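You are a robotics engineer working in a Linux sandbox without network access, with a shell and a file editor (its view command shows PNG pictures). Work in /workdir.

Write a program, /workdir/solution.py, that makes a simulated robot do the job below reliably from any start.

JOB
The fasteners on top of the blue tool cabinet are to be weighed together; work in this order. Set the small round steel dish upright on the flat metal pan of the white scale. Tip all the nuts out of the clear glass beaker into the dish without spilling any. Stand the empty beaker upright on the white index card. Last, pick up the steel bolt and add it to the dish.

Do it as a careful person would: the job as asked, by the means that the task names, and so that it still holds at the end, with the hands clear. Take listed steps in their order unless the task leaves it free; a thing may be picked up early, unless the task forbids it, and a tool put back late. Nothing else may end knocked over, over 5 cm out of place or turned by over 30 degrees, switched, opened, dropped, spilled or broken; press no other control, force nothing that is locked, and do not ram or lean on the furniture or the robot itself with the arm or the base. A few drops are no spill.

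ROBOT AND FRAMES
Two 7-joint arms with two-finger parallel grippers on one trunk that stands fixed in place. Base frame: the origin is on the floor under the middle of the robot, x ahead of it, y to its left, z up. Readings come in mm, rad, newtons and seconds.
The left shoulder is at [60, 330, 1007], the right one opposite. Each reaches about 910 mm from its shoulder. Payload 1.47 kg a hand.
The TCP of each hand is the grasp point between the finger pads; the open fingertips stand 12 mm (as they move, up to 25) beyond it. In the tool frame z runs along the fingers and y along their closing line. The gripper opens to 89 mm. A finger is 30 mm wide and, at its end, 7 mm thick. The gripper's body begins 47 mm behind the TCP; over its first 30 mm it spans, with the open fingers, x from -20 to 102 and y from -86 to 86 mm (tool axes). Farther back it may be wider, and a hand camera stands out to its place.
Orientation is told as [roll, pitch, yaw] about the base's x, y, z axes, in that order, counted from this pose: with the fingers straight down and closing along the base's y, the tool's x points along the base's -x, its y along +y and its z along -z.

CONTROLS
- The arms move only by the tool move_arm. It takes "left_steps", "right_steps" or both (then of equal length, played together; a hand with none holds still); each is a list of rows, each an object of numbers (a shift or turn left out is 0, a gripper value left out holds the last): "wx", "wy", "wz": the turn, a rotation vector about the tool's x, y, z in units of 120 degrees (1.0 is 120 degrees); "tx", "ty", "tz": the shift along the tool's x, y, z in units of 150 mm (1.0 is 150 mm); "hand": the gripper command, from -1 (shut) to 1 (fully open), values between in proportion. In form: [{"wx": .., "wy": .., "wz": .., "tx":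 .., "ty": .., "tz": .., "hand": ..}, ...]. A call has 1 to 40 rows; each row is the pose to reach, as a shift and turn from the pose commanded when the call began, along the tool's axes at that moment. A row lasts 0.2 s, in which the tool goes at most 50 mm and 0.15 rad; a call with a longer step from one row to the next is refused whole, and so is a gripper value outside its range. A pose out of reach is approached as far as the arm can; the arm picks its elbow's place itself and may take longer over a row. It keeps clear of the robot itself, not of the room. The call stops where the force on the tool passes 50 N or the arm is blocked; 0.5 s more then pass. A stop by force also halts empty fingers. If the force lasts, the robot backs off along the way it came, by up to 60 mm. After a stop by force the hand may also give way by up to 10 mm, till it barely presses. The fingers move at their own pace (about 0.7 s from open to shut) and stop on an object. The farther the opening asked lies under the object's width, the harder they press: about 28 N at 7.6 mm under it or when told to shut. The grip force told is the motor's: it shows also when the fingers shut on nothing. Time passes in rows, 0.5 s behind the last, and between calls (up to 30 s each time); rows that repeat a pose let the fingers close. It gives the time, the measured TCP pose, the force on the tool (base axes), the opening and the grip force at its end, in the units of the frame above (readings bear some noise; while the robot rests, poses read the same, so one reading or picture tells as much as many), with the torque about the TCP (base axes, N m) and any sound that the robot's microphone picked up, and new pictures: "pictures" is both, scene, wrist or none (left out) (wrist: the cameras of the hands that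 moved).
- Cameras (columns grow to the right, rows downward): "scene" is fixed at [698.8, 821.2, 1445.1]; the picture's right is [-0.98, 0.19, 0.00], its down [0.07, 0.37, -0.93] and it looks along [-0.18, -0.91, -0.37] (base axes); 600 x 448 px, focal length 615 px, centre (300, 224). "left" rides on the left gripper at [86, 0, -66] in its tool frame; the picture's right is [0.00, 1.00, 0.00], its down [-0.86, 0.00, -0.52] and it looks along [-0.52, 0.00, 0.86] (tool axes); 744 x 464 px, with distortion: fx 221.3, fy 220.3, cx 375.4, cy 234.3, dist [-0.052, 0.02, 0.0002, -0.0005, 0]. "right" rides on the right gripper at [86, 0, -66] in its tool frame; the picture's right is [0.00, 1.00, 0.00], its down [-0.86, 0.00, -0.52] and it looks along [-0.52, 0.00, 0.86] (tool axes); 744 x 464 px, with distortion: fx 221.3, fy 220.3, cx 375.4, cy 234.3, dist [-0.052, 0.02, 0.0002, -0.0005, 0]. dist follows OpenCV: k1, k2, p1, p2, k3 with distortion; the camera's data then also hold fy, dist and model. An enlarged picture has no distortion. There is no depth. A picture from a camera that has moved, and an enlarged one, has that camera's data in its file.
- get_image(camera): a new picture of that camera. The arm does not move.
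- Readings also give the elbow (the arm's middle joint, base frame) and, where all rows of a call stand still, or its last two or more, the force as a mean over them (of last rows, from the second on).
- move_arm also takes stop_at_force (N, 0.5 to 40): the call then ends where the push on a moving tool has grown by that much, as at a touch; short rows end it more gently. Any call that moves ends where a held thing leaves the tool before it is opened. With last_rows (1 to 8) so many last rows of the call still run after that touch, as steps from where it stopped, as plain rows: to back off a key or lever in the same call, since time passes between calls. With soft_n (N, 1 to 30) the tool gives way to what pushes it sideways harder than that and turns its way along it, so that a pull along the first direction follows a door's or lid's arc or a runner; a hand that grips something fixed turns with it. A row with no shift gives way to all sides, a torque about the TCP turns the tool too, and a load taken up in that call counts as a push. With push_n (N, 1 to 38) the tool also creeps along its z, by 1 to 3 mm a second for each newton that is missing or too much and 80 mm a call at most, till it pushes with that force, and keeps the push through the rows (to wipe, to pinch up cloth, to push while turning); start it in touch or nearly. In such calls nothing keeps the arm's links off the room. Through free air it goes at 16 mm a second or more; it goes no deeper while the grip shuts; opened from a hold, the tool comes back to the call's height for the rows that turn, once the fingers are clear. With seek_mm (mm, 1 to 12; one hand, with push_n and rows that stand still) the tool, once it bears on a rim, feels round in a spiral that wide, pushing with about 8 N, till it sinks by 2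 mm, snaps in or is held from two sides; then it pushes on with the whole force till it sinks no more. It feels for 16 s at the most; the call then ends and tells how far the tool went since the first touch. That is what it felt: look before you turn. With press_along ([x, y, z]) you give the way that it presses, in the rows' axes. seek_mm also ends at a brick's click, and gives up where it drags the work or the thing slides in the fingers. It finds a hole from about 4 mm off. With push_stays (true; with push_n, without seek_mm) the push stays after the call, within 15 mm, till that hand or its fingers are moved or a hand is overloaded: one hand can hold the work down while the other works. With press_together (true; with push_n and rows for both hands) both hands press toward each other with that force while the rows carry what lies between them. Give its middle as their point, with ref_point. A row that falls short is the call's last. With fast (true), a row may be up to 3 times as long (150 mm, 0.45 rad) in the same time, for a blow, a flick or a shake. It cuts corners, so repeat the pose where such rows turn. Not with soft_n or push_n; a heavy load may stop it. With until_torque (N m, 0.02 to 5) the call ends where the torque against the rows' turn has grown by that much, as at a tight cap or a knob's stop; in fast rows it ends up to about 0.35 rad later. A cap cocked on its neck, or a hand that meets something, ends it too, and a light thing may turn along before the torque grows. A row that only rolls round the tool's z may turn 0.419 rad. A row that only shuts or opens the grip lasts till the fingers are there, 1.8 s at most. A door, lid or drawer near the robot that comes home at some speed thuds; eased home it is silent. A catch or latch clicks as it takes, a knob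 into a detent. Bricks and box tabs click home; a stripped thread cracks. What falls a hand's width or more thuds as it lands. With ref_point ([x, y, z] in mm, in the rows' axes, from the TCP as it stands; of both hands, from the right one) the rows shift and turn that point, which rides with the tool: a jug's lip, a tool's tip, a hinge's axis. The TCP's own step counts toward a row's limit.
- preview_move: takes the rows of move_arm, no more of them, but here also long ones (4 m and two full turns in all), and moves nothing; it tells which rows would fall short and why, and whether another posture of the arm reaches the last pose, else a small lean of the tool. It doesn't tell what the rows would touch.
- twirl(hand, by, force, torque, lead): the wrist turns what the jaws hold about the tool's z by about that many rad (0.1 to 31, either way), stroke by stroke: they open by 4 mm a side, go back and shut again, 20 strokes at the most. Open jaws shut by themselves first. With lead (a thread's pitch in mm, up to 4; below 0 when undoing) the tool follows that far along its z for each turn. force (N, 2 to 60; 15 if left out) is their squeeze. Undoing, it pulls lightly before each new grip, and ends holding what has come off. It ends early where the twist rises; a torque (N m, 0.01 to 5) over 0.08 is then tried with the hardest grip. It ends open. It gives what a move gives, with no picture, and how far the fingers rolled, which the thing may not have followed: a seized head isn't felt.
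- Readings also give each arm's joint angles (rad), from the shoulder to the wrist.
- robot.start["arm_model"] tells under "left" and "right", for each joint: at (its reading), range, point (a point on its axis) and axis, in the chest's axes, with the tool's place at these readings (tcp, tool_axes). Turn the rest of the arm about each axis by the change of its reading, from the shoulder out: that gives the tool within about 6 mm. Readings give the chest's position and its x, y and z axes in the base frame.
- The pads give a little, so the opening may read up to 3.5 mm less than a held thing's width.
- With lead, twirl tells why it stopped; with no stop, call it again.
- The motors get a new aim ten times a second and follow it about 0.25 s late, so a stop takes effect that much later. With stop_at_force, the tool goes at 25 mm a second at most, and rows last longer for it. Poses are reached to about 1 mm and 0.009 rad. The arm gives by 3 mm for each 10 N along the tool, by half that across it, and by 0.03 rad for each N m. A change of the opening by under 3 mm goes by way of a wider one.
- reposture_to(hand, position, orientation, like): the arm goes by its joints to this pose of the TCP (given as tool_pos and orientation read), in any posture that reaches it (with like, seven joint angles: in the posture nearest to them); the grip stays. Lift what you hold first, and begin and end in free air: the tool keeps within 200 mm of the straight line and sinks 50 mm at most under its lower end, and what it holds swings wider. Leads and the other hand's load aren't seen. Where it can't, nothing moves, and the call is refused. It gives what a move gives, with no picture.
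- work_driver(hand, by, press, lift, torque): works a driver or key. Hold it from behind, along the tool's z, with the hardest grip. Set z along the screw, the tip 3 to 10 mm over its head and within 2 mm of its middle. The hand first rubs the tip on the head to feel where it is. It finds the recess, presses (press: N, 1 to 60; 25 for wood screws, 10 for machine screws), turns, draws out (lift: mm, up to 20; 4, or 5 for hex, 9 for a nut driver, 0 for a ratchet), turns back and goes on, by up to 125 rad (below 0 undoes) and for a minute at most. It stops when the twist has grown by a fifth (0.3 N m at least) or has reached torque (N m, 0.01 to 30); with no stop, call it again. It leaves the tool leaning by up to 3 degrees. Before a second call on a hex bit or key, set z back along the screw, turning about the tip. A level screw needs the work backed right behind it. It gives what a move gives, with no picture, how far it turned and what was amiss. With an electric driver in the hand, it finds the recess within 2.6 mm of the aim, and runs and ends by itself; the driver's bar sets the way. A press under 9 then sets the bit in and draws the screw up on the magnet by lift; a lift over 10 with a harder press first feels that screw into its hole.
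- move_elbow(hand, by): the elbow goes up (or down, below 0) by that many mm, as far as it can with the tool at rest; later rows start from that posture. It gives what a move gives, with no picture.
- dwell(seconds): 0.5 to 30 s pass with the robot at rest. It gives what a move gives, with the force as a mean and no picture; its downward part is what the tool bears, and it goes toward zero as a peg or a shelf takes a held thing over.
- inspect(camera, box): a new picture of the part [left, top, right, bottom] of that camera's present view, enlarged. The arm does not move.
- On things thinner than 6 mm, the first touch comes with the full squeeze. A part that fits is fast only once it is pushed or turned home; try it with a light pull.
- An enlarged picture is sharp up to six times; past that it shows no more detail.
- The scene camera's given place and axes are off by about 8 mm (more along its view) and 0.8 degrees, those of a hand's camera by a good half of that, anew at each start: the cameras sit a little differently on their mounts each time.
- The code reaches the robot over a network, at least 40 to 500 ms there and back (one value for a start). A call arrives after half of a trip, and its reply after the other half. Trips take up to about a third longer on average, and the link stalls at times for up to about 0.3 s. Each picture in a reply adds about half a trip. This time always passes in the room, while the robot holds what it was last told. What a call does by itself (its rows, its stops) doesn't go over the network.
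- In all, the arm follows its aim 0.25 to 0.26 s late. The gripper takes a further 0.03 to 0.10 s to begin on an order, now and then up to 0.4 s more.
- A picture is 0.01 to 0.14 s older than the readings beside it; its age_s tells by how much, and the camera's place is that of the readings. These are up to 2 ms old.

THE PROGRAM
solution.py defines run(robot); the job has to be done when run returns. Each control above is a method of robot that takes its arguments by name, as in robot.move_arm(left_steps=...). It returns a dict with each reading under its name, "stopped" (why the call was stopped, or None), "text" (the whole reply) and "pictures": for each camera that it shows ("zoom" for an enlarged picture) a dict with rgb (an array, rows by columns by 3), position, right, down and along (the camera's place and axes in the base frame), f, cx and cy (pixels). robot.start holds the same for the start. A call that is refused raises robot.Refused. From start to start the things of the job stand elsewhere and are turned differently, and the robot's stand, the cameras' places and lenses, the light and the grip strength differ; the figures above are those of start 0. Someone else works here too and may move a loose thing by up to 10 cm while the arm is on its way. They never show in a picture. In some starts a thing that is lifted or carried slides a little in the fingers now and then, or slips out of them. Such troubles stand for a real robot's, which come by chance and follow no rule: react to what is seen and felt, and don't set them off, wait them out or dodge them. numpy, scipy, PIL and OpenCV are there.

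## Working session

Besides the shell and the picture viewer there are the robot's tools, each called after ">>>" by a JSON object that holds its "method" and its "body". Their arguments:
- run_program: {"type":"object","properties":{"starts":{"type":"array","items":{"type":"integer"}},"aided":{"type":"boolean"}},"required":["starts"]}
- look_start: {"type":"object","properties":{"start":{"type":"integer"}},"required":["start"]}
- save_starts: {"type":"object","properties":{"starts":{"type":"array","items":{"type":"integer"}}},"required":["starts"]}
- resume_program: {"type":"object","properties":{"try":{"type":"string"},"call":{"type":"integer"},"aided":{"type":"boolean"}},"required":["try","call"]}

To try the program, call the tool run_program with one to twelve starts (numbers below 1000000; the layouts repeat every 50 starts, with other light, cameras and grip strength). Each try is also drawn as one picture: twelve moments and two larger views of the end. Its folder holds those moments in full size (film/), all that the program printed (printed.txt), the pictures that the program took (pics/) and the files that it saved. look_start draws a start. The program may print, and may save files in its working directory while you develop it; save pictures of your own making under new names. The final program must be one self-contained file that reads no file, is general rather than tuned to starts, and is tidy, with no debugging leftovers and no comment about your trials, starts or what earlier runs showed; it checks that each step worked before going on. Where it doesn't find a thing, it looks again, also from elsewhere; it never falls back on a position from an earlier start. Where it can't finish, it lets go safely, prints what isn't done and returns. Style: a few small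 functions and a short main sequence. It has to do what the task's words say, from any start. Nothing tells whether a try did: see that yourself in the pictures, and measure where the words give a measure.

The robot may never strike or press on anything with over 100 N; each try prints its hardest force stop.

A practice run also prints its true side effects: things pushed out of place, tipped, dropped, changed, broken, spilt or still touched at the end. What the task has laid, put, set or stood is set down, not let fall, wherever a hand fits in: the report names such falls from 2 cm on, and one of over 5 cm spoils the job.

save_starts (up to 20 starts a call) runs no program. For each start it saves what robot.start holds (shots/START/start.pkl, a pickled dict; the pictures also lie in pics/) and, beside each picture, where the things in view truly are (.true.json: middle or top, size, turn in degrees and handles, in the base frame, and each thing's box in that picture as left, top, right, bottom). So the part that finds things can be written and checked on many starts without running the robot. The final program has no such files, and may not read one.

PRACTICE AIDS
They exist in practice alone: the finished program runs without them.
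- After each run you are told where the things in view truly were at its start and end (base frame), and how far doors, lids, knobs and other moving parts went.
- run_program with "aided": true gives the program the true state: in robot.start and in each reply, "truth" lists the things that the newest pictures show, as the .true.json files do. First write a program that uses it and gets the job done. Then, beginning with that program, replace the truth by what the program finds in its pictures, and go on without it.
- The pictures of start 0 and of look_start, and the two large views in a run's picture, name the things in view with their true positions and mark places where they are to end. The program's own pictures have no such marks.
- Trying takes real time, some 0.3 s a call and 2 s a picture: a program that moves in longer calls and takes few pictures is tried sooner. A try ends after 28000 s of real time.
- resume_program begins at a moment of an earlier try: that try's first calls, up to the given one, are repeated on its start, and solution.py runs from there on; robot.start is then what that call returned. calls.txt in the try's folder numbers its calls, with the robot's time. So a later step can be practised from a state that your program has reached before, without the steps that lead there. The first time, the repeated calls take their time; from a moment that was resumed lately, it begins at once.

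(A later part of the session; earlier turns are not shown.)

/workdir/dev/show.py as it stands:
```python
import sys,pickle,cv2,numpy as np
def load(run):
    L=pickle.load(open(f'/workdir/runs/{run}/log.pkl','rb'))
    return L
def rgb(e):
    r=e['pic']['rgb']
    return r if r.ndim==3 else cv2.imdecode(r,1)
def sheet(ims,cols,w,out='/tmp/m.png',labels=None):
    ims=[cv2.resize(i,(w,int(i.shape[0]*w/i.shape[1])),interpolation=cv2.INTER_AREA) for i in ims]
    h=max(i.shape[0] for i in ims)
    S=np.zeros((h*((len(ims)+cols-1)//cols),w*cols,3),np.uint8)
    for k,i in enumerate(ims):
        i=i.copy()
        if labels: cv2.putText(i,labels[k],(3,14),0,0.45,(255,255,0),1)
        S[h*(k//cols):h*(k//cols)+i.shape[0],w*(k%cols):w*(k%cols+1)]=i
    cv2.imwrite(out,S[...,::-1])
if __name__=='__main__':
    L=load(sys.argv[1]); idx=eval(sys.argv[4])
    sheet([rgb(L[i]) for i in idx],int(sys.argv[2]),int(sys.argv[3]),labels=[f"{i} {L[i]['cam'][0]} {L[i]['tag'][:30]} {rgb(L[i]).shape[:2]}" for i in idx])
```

>>> {"method": "run_program", "body": {"starts": [386,387,388,389,390,391,392,393,394,395,396,398]}}

```text
start 386: the program ran to its end; ended at 245 s after 124 calls; force stops 0; side effects: none; picture: runs/041_start386/film.png
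truly, at the start (base frame, mm): steel parts dish middle [772.0, -197.0, 981.0], turned -49.0 degrees; bench scale pan top [677.0, 190.0, 1030.0], turned -90.0 degrees; lab beaker middle [597.0, -112.0, 1007.0], turned 90.0 degrees; card top [582.0, -224.0, 962.0], turned -159.0 degrees; bolt middle [756.0, -50.0, 969.0], turned -45.0 degrees; nut dish top [772.0, -197.0, 974.0], turned -49.0 degrees
truly, at the end (base frame, mm): steel parts dish middle [666.0, 186.0, 1051.0], turned -29.0 degrees; bench scale pan top [677.0, 190.0, 1030.0], turned -90.0 degrees; lab beaker middle [577.0, -223.0, 1010.0], turned 46.0 degrees; nut middle [661.0, 141.0, 1052.0], turned 40.0 degrees; nut middle [659.0, 159.0, 1052.0], turned -11.0 degrees; nut middle [678.0, 134.0, 1048.0], turned -27.0 degrees; nut middle [656.0, 179.0, 1048.0], turned -57.0 degrees; card top [582.0, -224.0, 962.0], turned -159.0 degrees; bolt middle [669.0, 189.0, 1053.0], turned -36.0 degrees; nut dish top [666.0, 186.0, 1044.0], turned -29.0 degrees; insulating tape middle [298.0, -540.0, 869.0], turned -90.0 degrees; tester power switch middle [526.0, -555.0, 910.0], turned to -30.0 degrees (shut -30.0, open 30.0); marker pen middle [268.0, -750.0, 869.0], turned -82.0 degrees; tester mode dial middle [526.0, -647.0, 910.0], turned to -66.0 degrees (shut -66.0, open 66.0); cell tester plug middle [586.0, -445.0, 916.0], turned -90.0 degrees
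truly, parts that move: tester power switch turns from -30 (shut) to 30 (open) degrees: -30 at the start, -30 to -30 on the way, -30 at the end; tester mode dial turns from -66 (shut) to 66 (open) degrees: -66 at the start, -66 to -66 on the way, -66 at the end; scale power key slides from 0 (shut) to 2 (open) mm: -0 at the start, -0 to -0 on the way, -0 at the end; scale tare key slides from 0 (shut) to 2 (open) mm: -0 at the start, -0 to -0 on the way, -0 at the end; top tool cabinet drawer slides from 0 (shut) to 375 (open) mm: 0 at the start, 0 to 0 on the way, 0 at the end; first aid cabinet door turns from 0 (shut) to 105 (open) degrees: 0 at the start, 0 to 0 on the way, 0 at the end; second tool cabinet drawer slides from 0 (shut) to 375 (open) mm: 0 at the start, 0 to 0 on the way, 0 at the end; third tool cabinet drawer slides from 0 (shut) to 375 (open) mm: 0 at the start, 0 to 0 on the way, 0 at the end

start 387: the program ran to its end; ended at 388 s after 216 calls; force stops 0; side effects: none; picture: runs/041_start387/film.png
truly, at the start (base frame, mm): steel parts dish middle [688.0, -135.0, 981.0], turned -110.0 degrees; bench scale pan top [608.0, 227.0, 1031.0], turned -90.0 degrees; lab beaker middle [528.0, -75.0, 1007.0], turned 90.0 degrees; card top [525.0, -220.0, 962.0], turned 103.0 degrees; bolt middle [596.0, 57.0, 969.0], turned 155.0 degrees; nut dish top [688.0, -135.0, 974.0], turned -110.0 degrees; index card middle [525.0, -220.0, 961.0], turned -73.0 degrees; bench scale middle [640.0, 227.0, 996.0], turned 90.0 degrees
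truly, at the end (base frame, mm): steel parts dish middle [602.0, 226.0, 1052.0], turned -75.0 degrees; bench scale pan top [608.0, 229.0, 1031.0], turned -90.0 degrees; lab beaker middle [520.0, -219.0, 1010.0], turned 41.0 degrees; nut middle [584.0, 185.0, 1049.0], turned 175.0 degrees; nut middle [612.0, 183.0, 1053.0], turned 6.0 degrees; nut middle [603.0, 173.0, 1049.0], turned -61.0 degrees; nut middle [596.0, 224.0, 1049.0], turned 68.0 degrees; card top [525.0, -220.0, 962.0], turned 103.0 degrees; bolt middle [600.0, 217.0, 1057.0], turned 140.0 degrees; nut dish top [602.0, 226.0, 1045.0], turned -75.0 degrees; insulating tape middle [298.0, -540.0, 869.0], turned -90.0 degrees; tester power switch middle [526.0, -555.0, 910.0], turned to -30.0 degrees (shut -30.0, open 30.0); marker pen middle [268.0, -750.0, 869.0], turned -82.0 degrees; tester mode dial middle [527.0, -647.0, 910.0], turned to -66.0 degrees (shut -66.0, open 66.0); cell tester plug middle [586.0, -445.0, 916.0], turned -90.0 degrees
truly, parts that move: tester power switch turns from -30 (shut) to 30 (open) degrees: -30 at the start, -30 to -30 on the way, -30 at the end; tester mode dial turns from -66 (shut) to 66 (open) degrees: -66 at the start, -66 to -66 on the way, -66 at the end; scale power key slides from 0 (shut) to 2 (open) mm: -0 at the start, -0 to -0 on the way, -0 at the end; scale tare key slides from 0 (shut) to 2 (open) mm: -0 at the start, -0 to -0 on the way, -0 at the end; top tool cabinet drawer slides from 0 (shut) to 375 (open) mm: 0 at the start, 0 to 0 on the way, 0 at the end; first aid cabinet door turns from 0 (shut) to 105 (open) degrees: 0 at the start, 0 to 0 on the way, 0 at the end; second tool cabinet drawer slides from 0 (shut) to 375 (open) mm: 0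 at the start, 0 to 0 on the way, 0 at the end; third tool cabinet drawer slides from 0 (shut) to 375 (open) mm: 0 at the start, 0 to 0 on the way, 0 at the end
Looking again: the dish is no longer where it was
Looking again: the beaker has slid too far down in the fingers
Looking again: the bolt is not between the fingers

start 388: the program ran to its end; ended at 200 s after 120 calls; force stops 0; side effects: none; picture: runs/041_start388/film.png
truly, at the start (base frame, mm): steel parts dish middle [744.0, -240.0, 981.0], turned 106.0 degrees; bench scale pan top [658.0, 190.0, 1030.0], turned -90.0 degrees; lab beaker middle [578.0, -112.0, 1007.0], turned 90.0 degrees; card top [535.0, -230.0, 962.0], turned -17.0 degrees; bolt middle [652.0, 7.0, 969.0], turned 139.0 degrees; nut dish top [744.0, -240.0, 974.0], turned 106.0 degrees; bench scale middle [690.0, 190.0, 995.0], turned 90.0 degrees; index card middle [535.0, -230.0, 961.0], turned 167.0 degrees; top tool cabinet drawer middle [519.0, 20.0, 872.0], slid to 0.0 (shut 0.0, open 375.0); first aid cabinet door middle [706.0, 20.0, 1580.0], turned to 0.0 degrees (shut 0.0, open 105.0)
truly, at the end (base frame, mm): steel parts dish middle [649.0, 186.0, 1051.0], turned 153.0 degrees; bench scale pan top [658.0, 190.0, 1030.0], turned -90.0 degrees; lab beaker middle [534.0, -232.0, 1010.0], turned 86.0 degrees; nut middle [667.0, 140.0, 1048.0], turned -11.0 degrees; nut middle [636.0, 136.0, 1051.0], turned 29.0 degrees; nut middle [654.0, 132.0, 1052.0], turned 108.0 degrees; nut middle [646.0, 151.0, 1048.0], turned -17.0 degrees; card top [535.0, -230.0, 962.0], turned -17.0 degrees; bolt middle [650.0, 185.0, 1053.0], turned 152.0 degrees; nut dish top [649.0, 186.0, 1044.0],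 turned 153.0 degrees; insulating tape middle [248.0, -540.0, 869.0], turned -90.0 degrees; tester power switch middle [476.0, -555.0, 910.0], turned to -30.0 degrees (shut -30.0, open 30.0); tester mode dial middle [477.0, -647.0, 910.0], turned to -66.0 degrees (shut -66.0, open 66.0); cell tester plug middle [536.0, -445.0, 916.0], turned -90.0 degrees; marker pen middle [218.0, -750.0, 869.0], turned -82.0 degrees; tester start button middle [481.0, -725.0, 910.0], slid to -0.0 (shut 0.0, open 4.0)
truly, parts that move: top tool cabinet drawer slides from 0 (shut) to 375 (open) mm: 0 at the start, 0 to 0 on the way, 0 at the end; first aid cabinet door turns from 0 (shut) to 105 (open) degrees: 0 at the start, 0 to 0 on the way, 0 at the end; tester power switch turns from -30 (shut) to 30 (open) degrees: -30 at the start, -30 to -30 on the way, -30 at the end; tester mode dial turns from -66 (shut) to 66 (open) degrees: -66 at the start, -66 to -66 on the way, -66 at the end; tester start button slides from 0 (shut) to 4 (open) mm: -0 at the start, -0 to -0 on the way, -0 at the end; scale power key slides from 0 (shut) to 2 (open) mm: -0 at the start, -0 to -0 on the way, -0 at the end; scale tare key slides from 0 (shut) to 2 (open) mm: -0 at the start, -0 to -0 on the way, -0 at the end; second tool cabinet drawer slides from 0 (shut) to 375 (open) mm: 0 at the start, 0 to 0 on the way, 0 at the end

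start 389: the program ran to its end; ended at 289 s after 151 calls; force stops 0; side effects: none; picture: runs/041_start389/film.png
truly, at the start (base frame, mm): steel parts dish middle [784.0, -61.0, 981.0], turned -96.0 degrees; bench scale pan top [690.0, 240.0, 1030.0], turned -90.0 degrees; lab beaker middle [610.0, -62.0, 1007.0], turned 90.0 degrees; card top [545.0, -222.0, 962.0], turned -3.0 degrees; bolt middle [501.0, 27.0, 969.0], turned 95.0 degrees; nut dish top [784.0, -61.0, 974.0], turned -96.0 degrees
truly, at the end (base frame, mm): steel parts dish middle [671.0, 221.0, 1051.0], turned -85.0 degrees; bench scale pan top [690.0, 240.0, 1030.0], turned -90.0 degrees; lab beaker middle [544.0, -220.0, 1010.0], turned 70.0 degrees; nut middle [646.0, 257.0, 1052.0], turned -148.0 degrees; nut middle [685.0, 270.0, 1048.0], turned 169.0 degrees; nut middle [668.0, 278.0, 1053.0], turned 176.0 degrees; nut middle [666.0, 260.0, 1048.0], turned -170.0 degrees; card top [545.0, -222.0, 962.0], turned -3.0 degrees; bolt middle [674.0, 223.0, 1053.0], turned 152.0 degrees; nut dish top [671.0, 221.0, 1044.0], turned -85.0 degrees; insulating tape middle [298.0, -490.0, 869.0], turned -90.0 degrees; marker pen middle [268.0, -700.0, 869.0], turned -82.0 degrees; tester power switch middle [526.0, -505.0, 910.0], turned to -30.0 degrees (shut -30.0, open 30.0); tester mode dial middle [527.0, -597.0, 910.0], turned to -66.0 degrees (shut -66.0, open 66.0); tester start button middle [531.0, -675.0, 910.0], slid to -0.0 (shut 0.0, open 4.0)
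truly, parts that move: tester power switch turns from -30 (shut) to 30 (open) degrees: -30 at the start, -30 to -30 on the way, -30 at the end; tester mode dial turns from -66 (shut) to 66 (open) degrees: -66 at the start, -66 to -66 on the way, -66 at the end; tester start button slides from 0 (shut) to 4 (open) mm: -0 at the start, -0 to -0 on the way, -0 at the end; scale power key slides from 0 (shut) to 2 (open) mm: -0 at the start, -0 to -0 on the way, -0 at the end; top tool cabinet drawer slides from 0 (shut) to 375 (open) mm: 0 at the start, 0 to 0 on the way, 0 at the end; scale tare key slides from 0 (shut) to 2 (open) mm: -0 at the start, -0 to -0 on the way, -0 at the end; first aid cabinet door turns from 0 (shut) to 105 (open) degrees: 0 at the start, 0 to 0 on the way, 0 at the end; second tool cabinet drawer slides from 0 (shut) to 375 (open) mm: 0 at the start, 0 to 0 on the way, 0 at the end
Looking again: the dish is not between the fingers

start 390: the program ran to its end; ended at 217 s after 119 calls; force stops 0; side effects: none; picture: runs/041_start390/film.png
truly, at the start (base frame, mm): steel parts dish middle [758.0, -63.0, 981.0], turned 66.0 degrees; bench scale pan top [631.0, 190.0, 1030.0], turned -90.0 degrees; lab beaker middle [551.0, -112.0, 1007.0], turned 90.0 degrees; card top [452.0, -156.0, 962.0], turned -85.0 degrees; bolt middle [434.0, 3.0, 969.0], turned -79.0 degrees; nut dish top [758.0, -63.0, 974.0], turned 66.0 degrees; index card middle [452.0, -156.0, 961.0], turned 99.0 degrees; top tool cabinet drawer middle [519.0, 20.0, 872.0], slid to 0.0 (shut 0.0, open 375.0)
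truly, at the end (base frame, mm): steel parts dish middle [617.0, 184.0, 1051.0], turned 105.0 degrees; bench scale pan top [631.0, 190.0, 1030.0], turned -90.0 degrees; lab beaker middle [449.0, -157.0, 1010.0], turned 74.0 degrees; nut middle [639.0, 142.0, 1052.0], turned -31.0 degrees; nut middle [589.0, 141.0, 1048.0], turned -132.0 degrees; nut middle [615.0, 154.0, 1048.0], turned 73.0 degrees; nut middle [603.0, 178.0, 1048.0], turned 40.0 degrees; card top [452.0, -156.0, 962.0], turned -85.0 degrees; bolt middle [619.0, 184.0, 1053.0], turned -37.0 degrees; nut dish top [617.0, 184.0, 1044.0], turned 105.0 degrees; insulating tape middle [248.0, -540.0, 869.0], turned -90.0 degrees; tester power switch middle [476.0, -555.0, 910.0], turned to -30.0 degrees (shut -30.0, open 30.0); tester mode dial middle [477.0, -647.0, 910.0], turned to -66.0 degrees (shut -66.0, open 66.0); cell tester plug middle [536.0, -445.0, 916.0], turned -90.0 degrees; marker pen middle [218.0, -750.0, 869.0], turned -82.0 degrees; tester start button middle [481.0, -725.0, 910.0], slid to -0.0 (shut 0.0, open 4.0)
truly, parts that move: top tool cabinet drawer slides from 0 (shut) to 375 (open) mm: 0 at the start, 0 to 0 on the way, 0 at the end; tester power switch turns from -30 (shut) to 30 (open) degrees: -30 at the start, -30 to -30 on the way, -30 at the end; tester mode dial turns from -66 (shut) to 66 (open) degrees: -66 at the start, -66 to -66 on the way, -66 at the end; tester start button slides from 0 (shut) to 4 (open) mm: -0 at the start, -0 to -0 on the way, -0 at the end; scale power key slides from 0 (shut) to 2 (open) mm: -0 at the start, -0 to -0 on the way, -0 at the end; scale tare key slides from 0 (shut) to 2 (open) mm: -0 at the start, -0 to -0 on the way,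 -0 at the end; first aid cabinet door turns from 0 (shut) to 105 (open) degrees: 0 at the start, 0 to 0 on the way, 0 at the end; second tool cabinet drawer slides from 0 (shut) to 375 (open) mm: 0 at the start, 0 to 0 on the way, 0 at the end

start 391: the program ran to its end; ended at 397 s after 229 calls; force stops 0; side effects: none; picture: runs/041_start391/film.png
truly, at the start (base frame, mm): steel parts dish middle [820.0, -175.0, 981.0], turned -103.0 degrees; bench scale pan top [687.0, 190.0, 1030.0], turned -90.0 degrees; lab beaker middle [607.0, -112.0, 1007.0], turned 90.0 degrees; card top [586.0, -221.0, 962.0], turned 164.0 degrees; bolt middle [520.0, -134.0, 969.0], turned 121.0 degrees; nut dish top [820.0, -175.0, 974.0], turned -103.0 degrees; index card middle [586.0, -221.0, 961.0], turned -12.0 degrees; top tool cabinet drawer middle [569.0, 20.0, 872.0], slid to 0.0 (shut 0.0, open 375.0); bench scale middle [719.0, 190.0, 995.0], turned 90.0 degrees
truly, at the end (base frame, mm): steel parts dish middle [684.0, 184.0, 1051.0], turned -75.0 degrees; bench scale pan top [687.0, 190.0, 1030.0], turned -90.0 degrees; lab beaker middle [584.0, -221.0, 1010.0], turned 55.0 degrees; nut middle [701.0, 152.0, 1048.0], turned -92.0 degrees; nut middle [672.0, 138.0, 1052.0], turned -139.0 degrees; nut middle [684.0, 150.0, 1048.0], turned 89.0 degrees; nut middle [668.0, 167.0, 1048.0], turned 125.0 degrees; card top [586.0, -221.0, 962.0], turned 164.0 degrees; bolt middle [684.0, 184.0, 1053.0], turned 163.0 degrees; nut dish top [684.0, 184.0, 1044.0], turned -75.0 degrees; insulating tape middle [298.0, -540.0, 869.0], turned -90.0 degrees; tester power switch middle [526.0, -555.0, 910.0], turned to -30.0 degrees (shut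 -30.0, open 30.0); marker pen middle [268.0, -750.0, 869.0], turned -82.0 degrees; tester mode dial middle [527.0, -647.0, 910.0], turned to -66.0 degrees (shut -66.0, open 66.0); cell tester plug middle [586.0, -445.0, 916.0], turned -90.0 degrees
truly, parts that move: top tool cabinet drawer slides from 0 (shut) to 375 (open) mm: 0 at the start, 0 to 0 on the way, 0 at the end; tester power switch turns from -30 (shut) to 30 (open) degrees: -30 at the start, -30 to -30 on the way, -30 at the end; tester mode dial turns from -66 (shut) to 66 (open) degrees: -66 at the start, -66 to -66 on the way, -66 at the end; scale power key slides from 0 (shut) to 2 (open) mm: -0 at the start, -0 to -0 on the way, -0 at the end; scale tare key slides from 0 (shut) to 2 (open) mm: -0 at the start, -0 to -0 on the way, -0 at the end; first aid cabinet door turns from 0 (shut) to 105 (open) degrees: 0 at the start, 0 to 0 on the way, 0 at the end; second tool cabinet drawer slides from 0 (shut) to 375 (open) mm: 0 at the start, 0 to 0 on the way, 0 at the end; third tool cabinet drawer slides from 0 (shut) to 375 (open) mm: 0 at the start, 0 to 0 on the way, 0 at the end
Looking again: the beaker is not between the fingers
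Looking again: the beaker has slid too far down in the fingers
Looking again: the beaker has slid too far down in the fingers

start 392: the program ran to its end; ended at 211 s after 119 calls; force stops 0; side effects: none; picture: runs/041_start392/film.png
truly, at the start (base frame, mm): steel parts dish middle [707.0, -154.0, 981.0], turned -77.0 degrees; bench scale pan top [595.0, 140.0, 1030.0], turned -90.0 degrees; lab beaker middle [515.0, -162.0, 1007.0], turned 90.0 degrees; card top [532.0, -277.0, 962.0], turned 7.0 degrees; bolt middle [439.0, -139.0, 969.0], turned -141.0 degrees; nut dish top [707.0, -154.0, 974.0], turned -77.0 degrees; bench scale middle [627.0, 140.0, 995.0], turned 90.0 degrees
truly, at the end (base frame, mm): steel parts dish middle [584.0, 139.0, 1051.0], turned -27.0 degrees; bench scale pan top [595.0, 140.0, 1030.0], turned -90.0 degrees; lab beaker middle [529.0, -277.0, 1010.0], turned 71.0 degrees; nut middle [590.0, 88.0, 1048.0], turned -102.0 degrees; nut middle [583.0, 103.0, 1052.0], turned -15.0 degrees; nut middle [550.0, 119.0, 1052.0], turned 56.0 degrees; nut middle [595.0, 117.0, 1052.0], turned -9.0 degrees; card top [532.0, -276.0, 962.0], turned 7.0 degrees; bolt middle [577.0, 138.0, 1053.0], turned -115.0 degrees; nut dish top [584.0, 139.0, 1044.0], turned -27.0 degrees; insulating tape middle [248.0, -590.0, 869.0], turned -90.0 degrees; tester power switch middle [476.0, -605.0, 910.0], turned to -30.0 degrees (shut -30.0, open 30.0); cell tester plug middle [536.0, -495.0, 916.0], turned -90.0 degrees; tester mode dial middle [477.0, -697.0, 910.0], turned to -66.0 degrees (shut -66.0, open 66.0); index card middle [532.0, -276.0, 961.0], turned -169.0 degrees
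truly, parts that move: tester power switch turns from -30 (shut) to 30 (open) degrees: -30 at the start, -30 to -30 on the way, -30 at the end; tester mode dial turns from -66 (shut) to 66 (open) degrees: -66 at the start, -66 to -66 on the way, -66 at the end; scale power key slides from 0 (shut) to 2 (open) mm: -0 at the start, -0 to -0 on the way, -0 at the end; scale tare key slides from 0 (shut) to 2 (open) mm: -0 at the start, -0 to -0 on the way, -0 at the end; top tool cabinet drawer slides from 0 (shut) to 375 (open) mm: 0 at the start, 0 to 0 on the way, 0 at the end; first aid cabinet door turns from 0 (shut) to 105 (open) degrees: 0 at the start, 0 to 0 on the way, 0 at the end; second tool cabinet drawer slides from 0 (shut) to 375 (open) mm: 0 at the start, 0 to 0 on the way, 0 at the end; third tool cabinet drawer slides from 0 (shut) to 375 (open) mm: 0 at the start, 0 to 0 on the way, 0 at the end

start 393: the program ran to its end; ended at 269 s after 122 calls; force stops 0; side effects: none; picture: runs/041_start393/film.png
truly, at the start (base frame, mm): steel parts dish middle [770.0, -89.0, 981.0], turned -88.0 degrees; bench scale pan top [576.0, 190.0, 1030.0], turned -90.0 degrees; lab beaker middle [496.0, -112.0, 1007.0], turned 90.0 degrees; card top [614.0, -221.0, 962.0], turned 162.0 degrees; bolt middle [504.0, -199.0, 969.0], turned -90.0 degrees; nut dish top [770.0, -89.0, 974.0], turned -88.0 degrees; bench scale middle [608.0, 190.0, 995.0], turned 90.0 degrees
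truly, at the end (base frame, mm): steel parts dish middle [571.0, 188.0, 1051.0], turned -32.0 degrees; bench scale pan top [576.0, 190.0, 1030.0], turned -90.0 degrees; lab beaker middle [614.0, -223.0, 1010.0], turned 76.0 degrees; nut middle [556.0, 138.0, 1052.0], turned -94.0 degrees; nut middle [539.0, 178.0, 1052.0], turned 177.0 degrees; nut middle [544.0, 157.0, 1048.0], turned -120.0 degrees; nut middle [570.0, 137.0, 1048.0], turned -2.0 degrees; card top [614.0, -221.0, 962.0], turned 162.0 degrees; bolt middle [574.0, 187.0, 1053.0], turned -50.0 degrees; nut dish top [571.0, 188.0, 1044.0], turned -32.0 degrees; insulating tape middle [298.0, -540.0, 869.0], turned -90.0 degrees; tester power switch middle [526.0, -555.0, 910.0], turned to -30.0 degrees (shut -30.0, open 30.0); marker pen middle [268.0, -750.0, 869.0], turned -82.0 degrees; tester mode dial middle [526.0, -647.0, 910.0], turned to -66.0 degrees (shut -66.0, open 66.0); cell tester plug middle [586.0, -445.0, 916.0], turned -90.0 degrees
truly, parts that move: tester power switch turns from -30 (shut) to 30 (open) degrees: -30 at the start, -30 to -30 on the way, -30 at the end; tester mode dial turns from -66 (shut) to 66 (open) degrees: -66 at the start, -66 to -66 on the way, -66 at the end; scale power key slides from 0 (shut) to 2 (open) mm: -0 at the start, -0 to -0 on the way, -0 at the end; scale tare key slides from 0 (shut) to 2 (open) mm: -0 at the start, -0 to -0 on the way, -0 at the end; top tool cabinet drawer slides from 0 (shut) to 375 (open) mm: 0 at the start, 0 to 0 on the way, 0 at the end; first aid cabinet door turns from 0 (shut) to 105 (open) degrees: 0 at the start, 0 to 0 on the way, 0 at the end; second tool cabinet drawer slides from 0 (shut) to 375 (open) mm: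 0 at the start, 0 to 0 on the way, 0 at the end; third tool cabinet drawer slides from 0 (shut) to 375 (open) mm: 0 at the start, 0 to 0 on the way, 0 at the end

start 394: the program ran to its end; ended at 204 s after 120 calls; force stops 0; side effects: none; picture: runs/041_start394/film.png
truly, at the start (base frame, mm): steel parts dish middle [795.0, -77.0, 981.0], turned -93.0 degrees; bench scale pan top [636.0, 190.0, 1030.0], turned -90.0 degrees; lab beaker middle [556.0, -112.0, 1007.0], turned 90.0 degrees; card top [643.0, -236.0, 962.0], turned -150.0 degrees; bolt middle [595.0, -14.0, 969.0], turned -179.0 degrees; nut dish top [795.0, -77.0, 974.0], turned -93.0 degrees; index card middle [643.0, -236.0, 961.0], turned 34.0 degrees
truly, at the end (base frame, mm): steel parts dish middle [630.0, 188.0, 1051.0], turned -59.0 degrees; bench scale pan top [636.0, 190.0, 1030.0], turned -90.0 degrees; lab beaker middle [640.0, -236.0, 1010.0], turned 68.0 degrees; nut middle [611.0, 159.0, 1048.0], turned 2.0 degrees; nut middle [629.0, 149.0, 1052.0], turned 25.0 degrees; nut middle [637.0, 138.0, 1048.0], turned -77.0 degrees; nut middle [661.0, 175.0, 1052.0], turned -172.0 degrees; card top [643.0, -236.0, 962.0], turned -150.0 degrees; bolt middle [632.0, 184.0, 1053.0], turned 118.0 degrees; nut dish top [630.0, 188.0, 1044.0], turned -59.0 degrees; insulating tape middle [298.0, -540.0, 869.0], turned -90.0 degrees; tester power switch middle [526.0, -555.0, 910.0], turned to -30.0 degrees (shut -30.0, open 30.0); marker pen middle [268.0, -750.0, 869.0], turned -82.0 degrees; tester mode dial middle [527.0, -647.0, 910.0], turned to -66.0 degrees (shut -66.0, open 66.0); cell tester plug middle [586.0, -445.0, 916.0], turned -90.0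 degrees
truly, parts that move: tester power switch turns from -30 (shut) to 30 (open) degrees: -30 at the start, -30 to -30 on the way, -30 at the end; tester mode dial turns from -66 (shut) to 66 (open) degrees: -66 at the start, -66 to -66 on the way, -66 at the end; scale power key slides from 0 (shut) to 2 (open) mm: -0 at the start, -0 to -0 on the way, -0 at the end; scale tare key slides from 0 (shut) to 2 (open) mm: -0 at the start, -0 to -0 on the way, -0 at the end; top tool cabinet drawer slides from 0 (shut) to 375 (open) mm: 0 at the start, 0 to 0 on the way, 0 at the end; first aid cabinet door turns from 0 (shut) to 105 (open) degrees: 0 at the start, 0 to 0 on the way, 0 at the end; second tool cabinet drawer slides from 0 (shut) to 375 (open) mm: 0 at the start, 0 to 0 on the way, 0 at the end; third tool cabinet drawer slides from 0 (shut) to 375 (open) mm: 0 at the start, 0 to 0 on the way, 0 at the end

start 395: the program ran to its end; ended at 214 s after 120 calls; force stops 0; side effects: none; picture: runs/041_start395/film.png
truly, at the start (base frame, mm): steel parts dish middle [745.0, -94.0, 981.0], turned -100.0 degrees; bench scale pan top [571.0, 290.0, 1030.0], turned -90.0 degrees; lab beaker middle [491.0, -12.0, 1007.0], turned 90.0 degrees; card top [537.0, -131.0, 962.0], turned -172.0 degrees; bolt middle [614.0, 87.0, 969.0], turned 122.0 degrees; nut dish top [745.0, -94.0, 974.0], turned -100.0 degrees; index card middle [537.0, -131.0, 961.0], turned 12.0 degrees; bench scale middle [603.0, 290.0, 995.0], turned 90.0 degrees
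truly, at the end (base frame, mm): steel parts dish middle [564.0, 286.0, 1051.0], turned -51.0 degrees; bench scale pan top [571.0, 290.0, 1030.0], turned -90.0 degrees; lab beaker middle [537.0, -132.0, 1010.0], turned 84.0 degrees; nut middle [545.0, 251.0, 1048.0], turned 48.0 degrees; nut middle [570.0, 245.0, 1052.0], turned -82.0 degrees; nut middle [566.0, 231.0, 1052.0], turned -22.0 degrees; nut middle [590.0, 243.0, 1048.0], turned -165.0 degrees; card top [537.0, -131.0, 962.0], turned -172.0 degrees; bolt middle [561.0, 284.0, 1053.0], turned 173.0 degrees; nut dish top [564.0, 286.0, 1044.0], turned -51.0 degrees; insulating tape middle [298.0, -440.0, 869.0], turned -90.0 degrees; marker pen middle [268.0, -650.0, 869.0], turned -82.0 degrees; tester mode dial middle [526.0, -547.0, 910.0], turned to -66.0 degrees (shut -66.0, open 66.0); tester power switch middle [526.0, -455.0, 910.0], turned to -30.0 degrees (shut -30.0, open 30.0); tester start button middle [531.0, -625.0, 910.0], slid to -0.0 (shut 0.0, open 4.0); tester print button middle [531.0, -675.0, 910.0], slid to -0.0 (shut 0.0, open 4.0)
truly, parts that move: tester mode dial turns from -66 (shut) to 66 (open) degrees: -66 at the start, -66 to -66 on the way, -66 at the end; tester power switch turns from -30 (shut) to 30 (open) degrees: -30 at the start, -30 to -30 on the way, -30 at the end; tester start button slides from 0 (shut) to 4 (open) mm: -0 at the start, -0 to -0 on the way, -0 at the end; tester print button slides from 0 (shut) to 4 (open) mm: -0 at the start, -0 to -0 on the way, -0 at the end; scale power key slides from 0 (shut) to 2 (open) mm: -0 at the start, -0 to -0 on the way, -0 at the end; scale tare key slides from 0 (shut) to 2 (open) mm: -0 at the start, -0 to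 -0 on the way, -0 at the end; top tool cabinet drawer slides from 0 (shut) to 375 (open) mm: 0 at the start, 0 to 0 on the way, 0 at the end; first aid cabinet door turns from 0 (shut) to 105 (open) degrees: 0 at the start, 0 to 0 on the way, 0 at the end

start 396: the program ran to its end; ended at 290 s after 181 calls; force stops 0; side effects: none; picture: runs/041_start396/film.png
truly, at the start (base frame, mm): steel parts dish middle [744.0, -246.0, 981.0], turned -115.0 degrees; bench scale pan top [612.0, 140.0, 1030.0], turned -90.0 degrees; lab beaker middle [532.0, -162.0, 1007.0], turned 90.0 degrees; card top [483.0, -290.0, 962.0], turned -141.0 degrees; bolt middle [432.0, -22.0, 969.0], turned -46.0 degrees; nut dish top [744.0, -246.0, 974.0], turned -115.0 degrees; bench scale middle [644.0, 140.0, 995.0], turned 90.0 degrees; top tool cabinet drawer middle [519.0, -30.0, 872.0], slid to 0.0 (shut 0.0, open 375.0); index card middle [483.0, -290.0, 961.0], turned 43.0 degrees
truly, at the end (base frame, mm): steel parts dish middle [610.0, 141.0, 1051.0], turned -81.0 degrees; bench scale pan top [612.0, 140.0, 1030.0], turned -90.0 degrees; lab beaker middle [483.0, -292.0, 1010.0], turned 62.0 degrees; nut middle [592.0, 164.0, 1048.0], turned -55.0 degrees; nut middle [572.0, 141.0, 1048.0], turned 71.0 degrees; nut middle [576.0, 179.0, 1048.0], turned -151.0 degrees; nut middle [590.0, 164.0, 1056.0], turned -129.0 degrees; card top [483.0, -290.0, 962.0], turned -141.0 degrees; bolt middle [613.0, 145.0, 1052.0], turned -1.0 degrees; nut dish top [610.0, 141.0, 1044.0], turned -81.0 degrees; insulating tape middle [248.0, -590.0, 869.0], turned -90.0 degrees; tester power switch middle [476.0, -605.0, 910.0], turned to -30.0 degrees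 (shut -30.0, open 30.0); index card middle [483.0, -290.0, 961.0], turned 43.0 degrees; cell tester plug middle [536.0, -495.0, 916.0], turned -90.0 degrees; tester mode dial middle [476.0, -697.0, 910.0], turned to -66.0 degrees (shut -66.0, open 66.0)
truly, parts that move: top tool cabinet drawer slides from 0 (shut) to 375 (open) mm: 0 at the start, 0 to 0 on the way, 0 at the end; tester power switch turns from -30 (shut) to 30 (open) degrees: -30 at the start, -30 to -30 on the way, -30 at the end; tester mode dial turns from -66 (shut) to 66 (open) degrees: -66 at the start, -66 to -66 on the way, -66 at the end; scale power key slides from 0 (shut) to 2 (open) mm: -0 at the start, -0 to -0 on the way, -0 at the end; scale tare key slides from 0 (shut) to 2 (open) mm: -0 at the start, -0 to -0 on the way, -0 at the end; first aid cabinet door turns from 0 (shut) to 105 (open) degrees: 0 at the start, 0 to 0 on the way, 0 at the end; second tool cabinet drawer slides from 0 (shut) to 375 (open) mm: 0 at the start, 0 to 0 on the way, 0 at the end; third tool cabinet drawer slides from 0 (shut) to 375 (open) mm: 0 at the start, 0 to 0 on the way, 0 at the end
Looking again: the dish is not between the fingers
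Looking again: the bolt is not between the fingers

start 398: the program ran to its end; ended at 267 s after 144 calls; force stops 0; side effects: none; picture: runs/041_start398/film.png
truly, at the start (base frame, mm): steel parts dish middle [779.0, -241.0, 981.0], turned 105.0 degrees; bench scale pan top [710.0, 140.0, 1030.0], turned -90.0 degrees; lab beaker middle [630.0, -162.0, 1007.0], turned 90.0 degrees; card top [499.0, -218.0, 962.0], turned 100.0 degrees; bolt middle [455.0, 71.0, 969.0], turned 94.0 degrees; nut dish top [779.0, -241.0, 974.0], turned 105.0 degrees; index card middle [499.0, -218.0, 961.0], turned -76.0 degrees
truly, at the end (base frame, mm): steel parts dish middle [696.0, 126.0, 1051.0], turned 136.0 degrees; bench scale pan top [710.0, 140.0, 1030.0], turned -90.0 degrees; lab beaker middle [499.0, -217.0, 1010.0], turned 95.0 degrees; nut middle [710.0, 86.0, 1052.0], turned 139.0 degrees; nut middle [670.0, 81.0, 1048.0], turned -14.0 degrees; nut middle [697.0, 75.0, 1048.0], turned -32.0 degrees; nut middle [686.0, 91.0, 1048.0], turned -20.0 degrees; card top [499.0, -218.0, 962.0], turned 100.0 degrees; bolt middle [697.0, 125.0, 1053.0], turned 105.0 degrees; nut dish top [696.0, 126.0, 1044.0], turned 136.0 degrees; insulating tape middle [298.0, -590.0, 869.0], turned -90.0 degrees; tester power switch middle [526.0, -605.0, 910.0], turned to -30.0 degrees (shut -30.0, open 30.0); cell tester plug middle [586.0, -495.0, 916.0], turned -90.0 degrees; tester mode dial middle [527.0, -697.0, 910.0], turned to -66.0 degrees (shut -66.0, open 66.0); marker pen middle [268.0, -800.0, 869.0], turned -82.0 degrees
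truly, parts that move: tester power switch turns from -30 (shut) to 30 (open) degrees: -30 at the start, -30 to -30 on the way, -30 at the end; tester mode dial turns from -66 (shut) to 66 (open) degrees: -66 at the start, -66 to -66 on the way, -66 at the end; scale power key slides from 0 (shut) to 2 (open) mm: -0 at the start, -0 to -0 on the way, -0 at the end; top tool cabinet drawer slides from 0 (shut) to 375 (open) mm: 0 at the start, 0 to 0 on the way, 0 at the end; scale tare key slides from 0 (shut) to 2 (open) mm: -0 at the start, -0 to -0 on the way, -0 at the end; first aid cabinet door turns from 0 (shut) to 105 (open) degrees: 0 at the start, 0 to 0 on the way, 0 at the end; second tool cabinet drawer slides from 0 (shut) to 375 (open) mm: 0 at the start, 0 to 0 on the way, 0 at the end; third tool cabinet drawer slides from 0 (shut) to 375 (open) mm: 0 at the start, 0 to 0 on the way, 0 at the end
Looking again: the bolt is no longer where it was
```

```bash
cd /workdir && cat dev/dishes.py && for s in 386 387 388 389 390 391 392 393 394 395 396 398; do echo "== $s: $(cat runs/041_start$s/printed.txt | tr '\n' '|')"; done; ls runs/041_start391 runs/041_start391/film
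```

```text
"""python3 dev/dishes.py RUN x y [RUN x y ...] : the dish as the last hand pictures show it"""
import sys,glob,json,cv2,numpy as np
sys.path.insert(0,'/workdir/dev')
from show import sheet
ims=[];lab=[]
a=sys.argv[1:]
for run,x,y in zip(a[::3],a[1::3],a[2::3]):
    P=np.array([float(x),float(y),1050]); c=[]
    for f in sorted(glob.glob(f'/workdir/runs/{run}/pics/*_zoom.json'))[-9:]:
        d=json.load(open(f)); d=d.get('camera',d) if 'position' not in d else d
        v=P-d['position']; z=v@d['along']
        u=np.array([d['cx']+d['f']*(v@d['right'])/z,d['cy']+d['f']*(v@d['down'])/z]); r=int(d['f']*95/z)
        if z>0 and r<u[0]<744-r and r*.6<u[1]<330: c.append((-v[2]/np.linalg.norm(v)**2,f,u,r))
    for _,f,u,r in sorted(c,key=lambda t:-t[0])[:4]:
        ims.append(cv2.resize(cv2.getRectSubPix(cv2.imread(f[:-4]+'png')[...,::-1].copy(),(2*r,2*r),tuple(map(float,u))),(300,300),interpolation=cv2.INTER_CUBIC)); lab.append(run+' '+f[-13:-10])
    while len(ims)%4: ims.append(np.zeros((300,300,3),np.uint8)); lab.append('')
sheet(ims,4,300,labels=lab)
== 386: 
== 387: Looking again: the dish is no longer where it was|Looking again: the beaker has slid too far down in the fingers|Looking again: the bolt is not between the fingers|
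== 388: 
== 389: Looking again: the dish is not between the fingers|
== 390: 
== 391: Looking again: the beaker is not between the fingers|Looking again: the beaker has slid too far down in the fingers|Looking again: the beaker has slid too far down in the fingers|
== 392: 
== 393: 
== 394: 
== 395: 
== 396: Looking again: the dish is not between the fingers|Looking again: the bolt is not between the fingers|
== 398: Looking again: the bolt is no longer where it was|
runs/041_start391:
calls.txt
film
film.png
pics
printed.txt
solution.py

runs/041_start391/film:
00_0s.png
01_19s.png
02_52s.png
03_69s.png
04_90s.png
05_114s.png
06_148s.png
07_197s.png
08_234s.png
09_277s.png
10_346s.png
11_397s.png
```

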